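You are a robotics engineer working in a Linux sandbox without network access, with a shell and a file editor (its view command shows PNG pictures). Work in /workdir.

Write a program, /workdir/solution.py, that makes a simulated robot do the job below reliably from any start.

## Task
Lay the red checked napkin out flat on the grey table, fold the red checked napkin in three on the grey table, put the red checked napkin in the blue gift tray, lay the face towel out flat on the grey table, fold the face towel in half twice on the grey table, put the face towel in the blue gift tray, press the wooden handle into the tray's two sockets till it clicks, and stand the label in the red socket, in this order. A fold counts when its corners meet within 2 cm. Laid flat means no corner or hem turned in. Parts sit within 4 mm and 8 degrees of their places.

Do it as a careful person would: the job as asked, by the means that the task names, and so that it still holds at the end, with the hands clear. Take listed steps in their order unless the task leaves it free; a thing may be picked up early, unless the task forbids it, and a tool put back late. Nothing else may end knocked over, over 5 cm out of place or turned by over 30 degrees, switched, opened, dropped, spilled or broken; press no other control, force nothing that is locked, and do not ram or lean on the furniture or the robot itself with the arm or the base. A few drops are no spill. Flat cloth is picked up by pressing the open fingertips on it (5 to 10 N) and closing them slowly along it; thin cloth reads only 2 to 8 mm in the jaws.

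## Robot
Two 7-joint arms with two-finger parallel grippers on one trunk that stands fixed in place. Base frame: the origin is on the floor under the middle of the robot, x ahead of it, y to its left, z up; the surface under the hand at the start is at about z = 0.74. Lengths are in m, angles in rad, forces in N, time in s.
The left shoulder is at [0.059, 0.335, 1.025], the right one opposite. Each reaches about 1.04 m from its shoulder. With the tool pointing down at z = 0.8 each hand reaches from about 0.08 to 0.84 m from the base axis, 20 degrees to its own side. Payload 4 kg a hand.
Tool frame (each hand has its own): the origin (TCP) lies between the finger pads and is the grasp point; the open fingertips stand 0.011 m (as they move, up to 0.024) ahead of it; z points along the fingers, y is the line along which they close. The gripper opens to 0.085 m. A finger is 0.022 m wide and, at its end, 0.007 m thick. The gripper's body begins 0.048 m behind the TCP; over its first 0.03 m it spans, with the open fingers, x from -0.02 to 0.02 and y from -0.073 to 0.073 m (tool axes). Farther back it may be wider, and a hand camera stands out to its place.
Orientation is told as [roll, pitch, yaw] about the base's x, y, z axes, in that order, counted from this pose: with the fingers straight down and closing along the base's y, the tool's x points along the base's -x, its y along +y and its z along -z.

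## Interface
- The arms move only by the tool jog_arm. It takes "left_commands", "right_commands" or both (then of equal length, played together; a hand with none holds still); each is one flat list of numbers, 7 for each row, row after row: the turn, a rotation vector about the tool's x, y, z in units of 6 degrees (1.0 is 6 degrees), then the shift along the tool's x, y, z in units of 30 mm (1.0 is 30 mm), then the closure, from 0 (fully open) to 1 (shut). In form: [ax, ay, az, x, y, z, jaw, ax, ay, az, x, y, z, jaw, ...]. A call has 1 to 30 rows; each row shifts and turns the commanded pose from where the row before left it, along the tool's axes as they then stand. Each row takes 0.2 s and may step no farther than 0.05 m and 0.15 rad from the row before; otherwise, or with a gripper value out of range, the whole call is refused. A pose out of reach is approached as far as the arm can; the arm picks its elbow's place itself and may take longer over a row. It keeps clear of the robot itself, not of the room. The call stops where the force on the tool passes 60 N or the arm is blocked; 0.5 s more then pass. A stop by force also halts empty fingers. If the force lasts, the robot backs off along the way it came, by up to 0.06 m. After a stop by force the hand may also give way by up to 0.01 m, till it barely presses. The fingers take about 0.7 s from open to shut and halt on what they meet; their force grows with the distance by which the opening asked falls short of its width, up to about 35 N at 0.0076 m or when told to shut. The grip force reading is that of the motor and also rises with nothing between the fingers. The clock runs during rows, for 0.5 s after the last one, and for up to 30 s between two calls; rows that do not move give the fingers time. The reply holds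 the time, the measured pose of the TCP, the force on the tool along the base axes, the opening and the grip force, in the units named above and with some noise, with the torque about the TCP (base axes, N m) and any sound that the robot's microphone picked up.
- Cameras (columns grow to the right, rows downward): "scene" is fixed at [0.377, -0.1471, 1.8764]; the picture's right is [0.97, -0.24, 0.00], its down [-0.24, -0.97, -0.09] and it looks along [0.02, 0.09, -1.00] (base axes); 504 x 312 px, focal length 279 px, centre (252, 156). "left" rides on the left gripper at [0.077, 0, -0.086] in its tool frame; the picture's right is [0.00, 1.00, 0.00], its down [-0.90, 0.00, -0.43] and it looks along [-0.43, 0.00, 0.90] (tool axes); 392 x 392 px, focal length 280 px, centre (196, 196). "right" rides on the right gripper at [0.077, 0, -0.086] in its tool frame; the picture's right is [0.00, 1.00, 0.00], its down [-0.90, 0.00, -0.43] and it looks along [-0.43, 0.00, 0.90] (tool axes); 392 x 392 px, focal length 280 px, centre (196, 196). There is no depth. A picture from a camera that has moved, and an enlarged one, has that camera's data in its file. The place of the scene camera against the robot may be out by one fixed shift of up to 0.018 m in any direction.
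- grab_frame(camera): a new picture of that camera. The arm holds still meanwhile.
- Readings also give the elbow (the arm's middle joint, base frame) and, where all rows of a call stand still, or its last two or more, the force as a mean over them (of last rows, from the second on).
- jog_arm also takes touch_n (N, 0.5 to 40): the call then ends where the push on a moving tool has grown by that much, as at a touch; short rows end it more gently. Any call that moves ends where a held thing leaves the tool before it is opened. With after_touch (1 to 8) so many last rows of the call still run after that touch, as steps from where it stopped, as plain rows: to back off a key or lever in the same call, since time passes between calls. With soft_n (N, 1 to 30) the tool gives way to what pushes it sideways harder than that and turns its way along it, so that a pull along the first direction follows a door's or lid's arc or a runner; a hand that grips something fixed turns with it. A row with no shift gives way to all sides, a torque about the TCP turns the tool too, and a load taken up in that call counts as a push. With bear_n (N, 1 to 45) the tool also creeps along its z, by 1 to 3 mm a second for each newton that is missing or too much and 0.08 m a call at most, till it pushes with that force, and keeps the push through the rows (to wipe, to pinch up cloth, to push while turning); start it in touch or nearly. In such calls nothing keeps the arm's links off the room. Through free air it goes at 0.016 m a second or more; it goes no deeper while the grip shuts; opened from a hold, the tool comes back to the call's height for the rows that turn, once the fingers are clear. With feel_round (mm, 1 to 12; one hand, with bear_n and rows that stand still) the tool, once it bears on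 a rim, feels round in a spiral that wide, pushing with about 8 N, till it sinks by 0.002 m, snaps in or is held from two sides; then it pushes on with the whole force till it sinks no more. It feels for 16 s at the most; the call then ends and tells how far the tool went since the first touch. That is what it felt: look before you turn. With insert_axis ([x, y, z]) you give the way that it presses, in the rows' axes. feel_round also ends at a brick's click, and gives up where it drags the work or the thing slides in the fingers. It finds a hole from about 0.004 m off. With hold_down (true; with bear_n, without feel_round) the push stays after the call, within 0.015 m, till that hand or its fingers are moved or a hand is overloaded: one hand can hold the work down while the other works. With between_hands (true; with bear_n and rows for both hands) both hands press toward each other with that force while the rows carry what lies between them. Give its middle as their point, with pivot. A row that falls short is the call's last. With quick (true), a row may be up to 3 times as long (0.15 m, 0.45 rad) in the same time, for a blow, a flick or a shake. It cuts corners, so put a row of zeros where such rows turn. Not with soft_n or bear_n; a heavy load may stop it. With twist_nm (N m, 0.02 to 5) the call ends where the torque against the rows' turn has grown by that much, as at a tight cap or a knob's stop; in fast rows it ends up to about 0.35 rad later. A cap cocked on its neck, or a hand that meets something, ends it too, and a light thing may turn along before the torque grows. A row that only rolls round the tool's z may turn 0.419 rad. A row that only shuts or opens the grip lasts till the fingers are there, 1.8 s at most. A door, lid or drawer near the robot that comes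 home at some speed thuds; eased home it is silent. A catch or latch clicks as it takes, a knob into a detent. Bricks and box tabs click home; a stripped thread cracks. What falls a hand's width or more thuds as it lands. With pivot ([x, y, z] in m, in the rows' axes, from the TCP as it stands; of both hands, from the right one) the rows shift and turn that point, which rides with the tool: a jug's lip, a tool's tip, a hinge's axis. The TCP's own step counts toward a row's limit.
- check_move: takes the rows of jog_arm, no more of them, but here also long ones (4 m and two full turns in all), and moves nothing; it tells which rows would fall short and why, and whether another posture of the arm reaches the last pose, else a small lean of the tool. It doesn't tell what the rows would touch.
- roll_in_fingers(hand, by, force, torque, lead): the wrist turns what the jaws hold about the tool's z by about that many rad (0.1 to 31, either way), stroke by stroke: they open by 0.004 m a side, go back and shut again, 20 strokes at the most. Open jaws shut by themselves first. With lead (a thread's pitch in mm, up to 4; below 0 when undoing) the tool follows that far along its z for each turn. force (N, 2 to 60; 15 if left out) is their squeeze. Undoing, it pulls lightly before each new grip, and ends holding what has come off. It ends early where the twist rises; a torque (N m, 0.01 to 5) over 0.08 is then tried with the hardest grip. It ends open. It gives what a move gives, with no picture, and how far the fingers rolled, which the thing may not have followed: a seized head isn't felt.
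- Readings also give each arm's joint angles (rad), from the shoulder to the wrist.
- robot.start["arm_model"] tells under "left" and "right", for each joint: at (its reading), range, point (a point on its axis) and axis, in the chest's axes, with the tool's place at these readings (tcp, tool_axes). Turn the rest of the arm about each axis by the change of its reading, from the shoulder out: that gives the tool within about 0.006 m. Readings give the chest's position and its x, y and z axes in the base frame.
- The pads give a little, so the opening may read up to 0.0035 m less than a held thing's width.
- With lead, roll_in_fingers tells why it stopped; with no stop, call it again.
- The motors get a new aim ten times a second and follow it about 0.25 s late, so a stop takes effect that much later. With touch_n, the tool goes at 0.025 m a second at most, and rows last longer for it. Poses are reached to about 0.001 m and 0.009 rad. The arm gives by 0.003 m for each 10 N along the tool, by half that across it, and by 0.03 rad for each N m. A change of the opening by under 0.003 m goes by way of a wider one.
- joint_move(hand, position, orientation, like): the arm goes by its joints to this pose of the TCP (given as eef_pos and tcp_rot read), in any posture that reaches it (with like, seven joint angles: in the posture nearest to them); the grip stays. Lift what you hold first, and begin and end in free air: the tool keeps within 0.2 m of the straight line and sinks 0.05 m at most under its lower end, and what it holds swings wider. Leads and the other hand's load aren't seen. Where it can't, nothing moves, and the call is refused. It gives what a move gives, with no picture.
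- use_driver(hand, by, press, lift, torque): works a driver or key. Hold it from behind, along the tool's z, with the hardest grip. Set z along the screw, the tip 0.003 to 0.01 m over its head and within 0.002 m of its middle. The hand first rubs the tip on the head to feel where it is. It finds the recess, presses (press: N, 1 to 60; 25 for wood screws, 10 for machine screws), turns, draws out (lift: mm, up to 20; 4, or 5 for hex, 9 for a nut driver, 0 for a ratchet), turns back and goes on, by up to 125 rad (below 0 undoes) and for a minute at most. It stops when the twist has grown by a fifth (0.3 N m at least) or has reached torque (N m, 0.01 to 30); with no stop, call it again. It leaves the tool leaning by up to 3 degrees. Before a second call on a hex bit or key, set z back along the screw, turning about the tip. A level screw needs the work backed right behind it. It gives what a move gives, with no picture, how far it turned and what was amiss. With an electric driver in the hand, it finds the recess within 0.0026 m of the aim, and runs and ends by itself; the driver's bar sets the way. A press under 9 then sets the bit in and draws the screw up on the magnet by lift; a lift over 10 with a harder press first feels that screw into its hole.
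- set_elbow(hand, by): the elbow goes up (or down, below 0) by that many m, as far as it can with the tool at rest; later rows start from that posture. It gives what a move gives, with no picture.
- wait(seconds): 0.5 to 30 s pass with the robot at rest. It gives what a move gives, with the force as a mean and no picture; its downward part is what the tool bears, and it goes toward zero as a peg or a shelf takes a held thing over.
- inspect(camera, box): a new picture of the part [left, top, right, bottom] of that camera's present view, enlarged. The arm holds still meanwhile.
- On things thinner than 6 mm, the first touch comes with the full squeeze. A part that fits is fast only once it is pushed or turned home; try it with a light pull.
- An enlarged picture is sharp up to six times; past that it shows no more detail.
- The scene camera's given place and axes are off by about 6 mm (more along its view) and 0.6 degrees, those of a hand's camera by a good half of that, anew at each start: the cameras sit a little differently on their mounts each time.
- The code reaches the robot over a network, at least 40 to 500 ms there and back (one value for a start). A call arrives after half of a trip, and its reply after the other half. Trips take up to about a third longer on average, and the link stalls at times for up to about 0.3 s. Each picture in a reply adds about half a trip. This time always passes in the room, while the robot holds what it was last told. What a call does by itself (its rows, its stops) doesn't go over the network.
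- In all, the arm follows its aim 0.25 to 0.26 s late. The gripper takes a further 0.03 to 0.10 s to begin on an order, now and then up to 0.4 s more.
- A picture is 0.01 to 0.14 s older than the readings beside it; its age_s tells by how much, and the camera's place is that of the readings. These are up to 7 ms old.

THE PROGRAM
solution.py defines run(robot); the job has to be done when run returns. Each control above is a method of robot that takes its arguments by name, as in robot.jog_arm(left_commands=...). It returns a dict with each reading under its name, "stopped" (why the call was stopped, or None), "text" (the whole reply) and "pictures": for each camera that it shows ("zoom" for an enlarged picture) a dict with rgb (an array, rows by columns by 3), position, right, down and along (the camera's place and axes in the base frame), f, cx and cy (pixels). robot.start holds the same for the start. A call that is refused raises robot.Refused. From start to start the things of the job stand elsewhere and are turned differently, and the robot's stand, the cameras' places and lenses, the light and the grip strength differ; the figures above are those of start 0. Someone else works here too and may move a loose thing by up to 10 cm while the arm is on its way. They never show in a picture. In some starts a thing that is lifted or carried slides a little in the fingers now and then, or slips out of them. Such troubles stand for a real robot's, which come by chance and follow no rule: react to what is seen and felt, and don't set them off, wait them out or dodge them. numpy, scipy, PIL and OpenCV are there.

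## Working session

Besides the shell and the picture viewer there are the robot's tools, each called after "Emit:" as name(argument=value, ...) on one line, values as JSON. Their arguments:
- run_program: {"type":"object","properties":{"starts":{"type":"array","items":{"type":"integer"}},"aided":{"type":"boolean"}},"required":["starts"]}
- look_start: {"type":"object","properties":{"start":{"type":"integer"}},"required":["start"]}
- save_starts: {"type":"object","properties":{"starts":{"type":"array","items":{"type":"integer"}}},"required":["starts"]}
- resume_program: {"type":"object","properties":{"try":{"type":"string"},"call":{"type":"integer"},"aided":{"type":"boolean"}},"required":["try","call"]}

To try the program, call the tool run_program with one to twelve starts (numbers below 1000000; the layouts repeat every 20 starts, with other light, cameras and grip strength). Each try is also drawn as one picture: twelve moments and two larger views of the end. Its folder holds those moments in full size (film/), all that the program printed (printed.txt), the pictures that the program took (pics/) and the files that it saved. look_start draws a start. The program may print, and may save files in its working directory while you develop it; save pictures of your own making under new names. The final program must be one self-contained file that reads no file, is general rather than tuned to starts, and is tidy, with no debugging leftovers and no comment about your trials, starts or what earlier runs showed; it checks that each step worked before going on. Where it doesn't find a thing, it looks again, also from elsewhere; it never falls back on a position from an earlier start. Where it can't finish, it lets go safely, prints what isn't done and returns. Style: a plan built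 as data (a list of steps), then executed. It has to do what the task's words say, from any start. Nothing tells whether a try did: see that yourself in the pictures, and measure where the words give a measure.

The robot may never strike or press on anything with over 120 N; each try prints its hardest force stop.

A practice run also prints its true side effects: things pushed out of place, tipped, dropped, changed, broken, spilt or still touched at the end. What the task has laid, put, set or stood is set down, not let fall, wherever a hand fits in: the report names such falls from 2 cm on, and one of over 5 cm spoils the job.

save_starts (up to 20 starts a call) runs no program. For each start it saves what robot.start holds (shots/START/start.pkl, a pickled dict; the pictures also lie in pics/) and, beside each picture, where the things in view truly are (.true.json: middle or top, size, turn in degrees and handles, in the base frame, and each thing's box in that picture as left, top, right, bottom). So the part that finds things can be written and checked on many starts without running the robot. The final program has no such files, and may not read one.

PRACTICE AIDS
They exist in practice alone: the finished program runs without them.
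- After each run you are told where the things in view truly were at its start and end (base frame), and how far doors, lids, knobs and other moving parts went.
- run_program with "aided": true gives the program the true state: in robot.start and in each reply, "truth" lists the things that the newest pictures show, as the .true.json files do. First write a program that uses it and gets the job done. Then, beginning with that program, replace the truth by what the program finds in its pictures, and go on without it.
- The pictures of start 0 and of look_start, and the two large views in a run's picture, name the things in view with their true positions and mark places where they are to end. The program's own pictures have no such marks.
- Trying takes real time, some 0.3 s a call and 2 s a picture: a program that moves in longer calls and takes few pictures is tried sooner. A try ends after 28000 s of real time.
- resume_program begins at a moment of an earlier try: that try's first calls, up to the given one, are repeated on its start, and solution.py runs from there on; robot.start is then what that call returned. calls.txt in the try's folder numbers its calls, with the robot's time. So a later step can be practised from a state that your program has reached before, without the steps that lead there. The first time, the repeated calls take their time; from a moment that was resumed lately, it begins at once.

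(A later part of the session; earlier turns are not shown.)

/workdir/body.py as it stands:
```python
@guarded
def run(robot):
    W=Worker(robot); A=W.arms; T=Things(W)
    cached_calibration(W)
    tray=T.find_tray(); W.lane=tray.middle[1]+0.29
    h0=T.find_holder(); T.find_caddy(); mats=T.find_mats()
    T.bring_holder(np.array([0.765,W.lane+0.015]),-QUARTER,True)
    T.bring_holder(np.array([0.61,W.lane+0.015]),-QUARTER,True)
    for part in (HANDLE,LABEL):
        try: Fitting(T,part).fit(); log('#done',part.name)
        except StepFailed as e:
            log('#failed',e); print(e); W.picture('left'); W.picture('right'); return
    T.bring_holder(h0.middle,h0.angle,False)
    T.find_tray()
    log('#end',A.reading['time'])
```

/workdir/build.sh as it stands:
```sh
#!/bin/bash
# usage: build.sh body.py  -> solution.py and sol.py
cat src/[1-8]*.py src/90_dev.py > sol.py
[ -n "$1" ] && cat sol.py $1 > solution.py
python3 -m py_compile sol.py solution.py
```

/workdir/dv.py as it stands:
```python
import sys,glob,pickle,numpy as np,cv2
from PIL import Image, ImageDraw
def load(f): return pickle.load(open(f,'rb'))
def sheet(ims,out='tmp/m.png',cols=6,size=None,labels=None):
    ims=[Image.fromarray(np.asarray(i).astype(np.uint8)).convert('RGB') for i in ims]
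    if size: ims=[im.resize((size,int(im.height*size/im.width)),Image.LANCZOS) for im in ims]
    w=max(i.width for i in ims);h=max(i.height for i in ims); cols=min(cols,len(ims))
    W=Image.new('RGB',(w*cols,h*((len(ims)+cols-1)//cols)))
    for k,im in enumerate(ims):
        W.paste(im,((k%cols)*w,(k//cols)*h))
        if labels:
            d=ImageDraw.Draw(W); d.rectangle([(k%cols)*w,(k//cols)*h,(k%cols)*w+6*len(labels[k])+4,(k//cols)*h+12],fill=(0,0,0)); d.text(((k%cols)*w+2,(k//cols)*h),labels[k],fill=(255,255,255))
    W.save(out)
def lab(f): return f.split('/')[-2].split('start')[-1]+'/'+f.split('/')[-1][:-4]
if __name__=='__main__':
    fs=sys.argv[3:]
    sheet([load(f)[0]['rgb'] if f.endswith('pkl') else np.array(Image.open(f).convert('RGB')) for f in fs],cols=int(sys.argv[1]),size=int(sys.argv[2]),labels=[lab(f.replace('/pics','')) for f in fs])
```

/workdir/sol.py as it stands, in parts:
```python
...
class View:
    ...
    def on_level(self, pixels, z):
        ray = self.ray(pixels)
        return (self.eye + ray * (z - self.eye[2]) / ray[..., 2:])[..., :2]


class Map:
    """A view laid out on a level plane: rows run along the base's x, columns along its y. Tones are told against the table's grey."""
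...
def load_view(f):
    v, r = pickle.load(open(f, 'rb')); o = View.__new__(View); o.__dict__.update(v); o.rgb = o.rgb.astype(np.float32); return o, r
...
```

View /workdir/tmp/m.png

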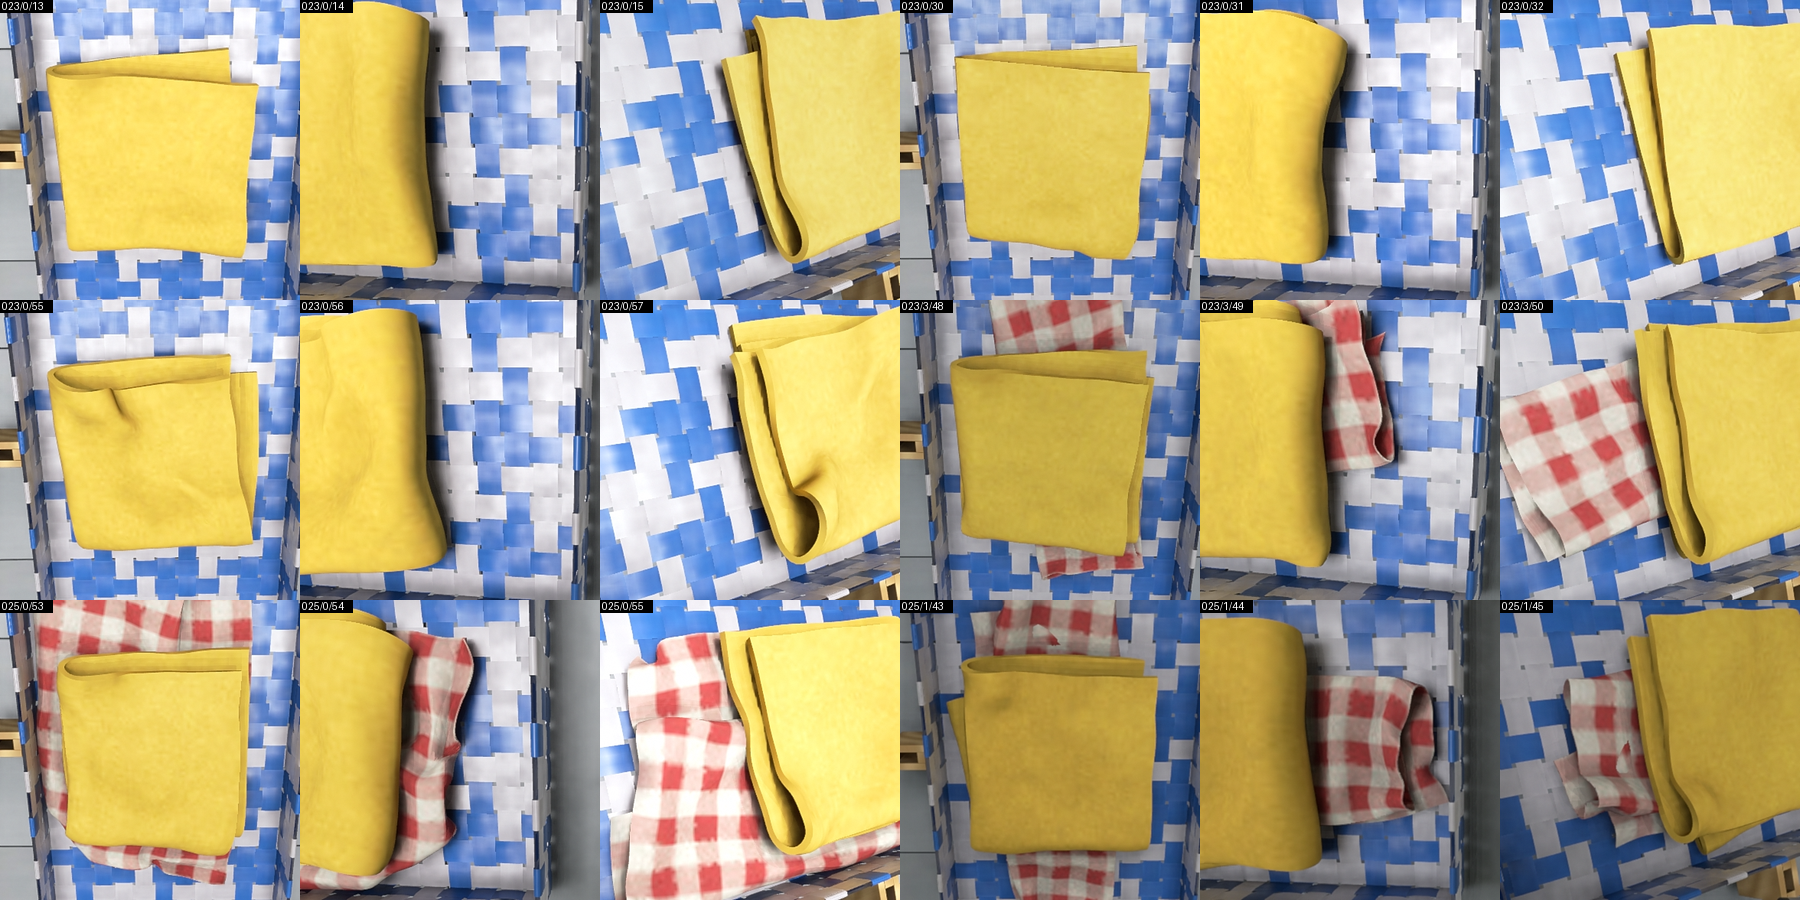

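```bash
cd /workdir && cat > t24.py <<'E'
import pickle,numpy as np,sys
from sol import *
from dv import sheet
ims=[];labs=[]
for run,k,ns in (('023',0,(10,13)),('023',0,(27,30)),('023',0,(52,55)),('023',3,(45,48)),('025',0,(50,53)),('025',1,(40,43))):
    for n,z in zip(ns,(0.75,0.758)):
        v,r=load_view(f'runs/{run}_start{k}/v{n:03d}.pkl')
        c=v.on_level(np.array(v.rgb.shape[:2])/2,z)
        m=Map(v,z,(c[0]-0.1,c[0]+0.1),(c[1]-0.1,c[1]+0.1))
        im=np.clip(m.rgb,0,255).astype(np.uint8)[::-1,::-1]
        g=cv2.resize(im,None,fx=2,fy=2,interpolation=cv2.INTER_CUBIC)
        for i in range(0,400,40): cv2.line(g,(i,0),(i,6),(255,0,0)); cv2.line(g,(0,i),(6,i),(255,0,0))
        ims.append(g); labs.append(f'{run}/{k}/{n}')
sheet(ims,cols=4,size=400,labels=labs)
E
./build.sh; python3 t24.py
```

```text
(no output)
```

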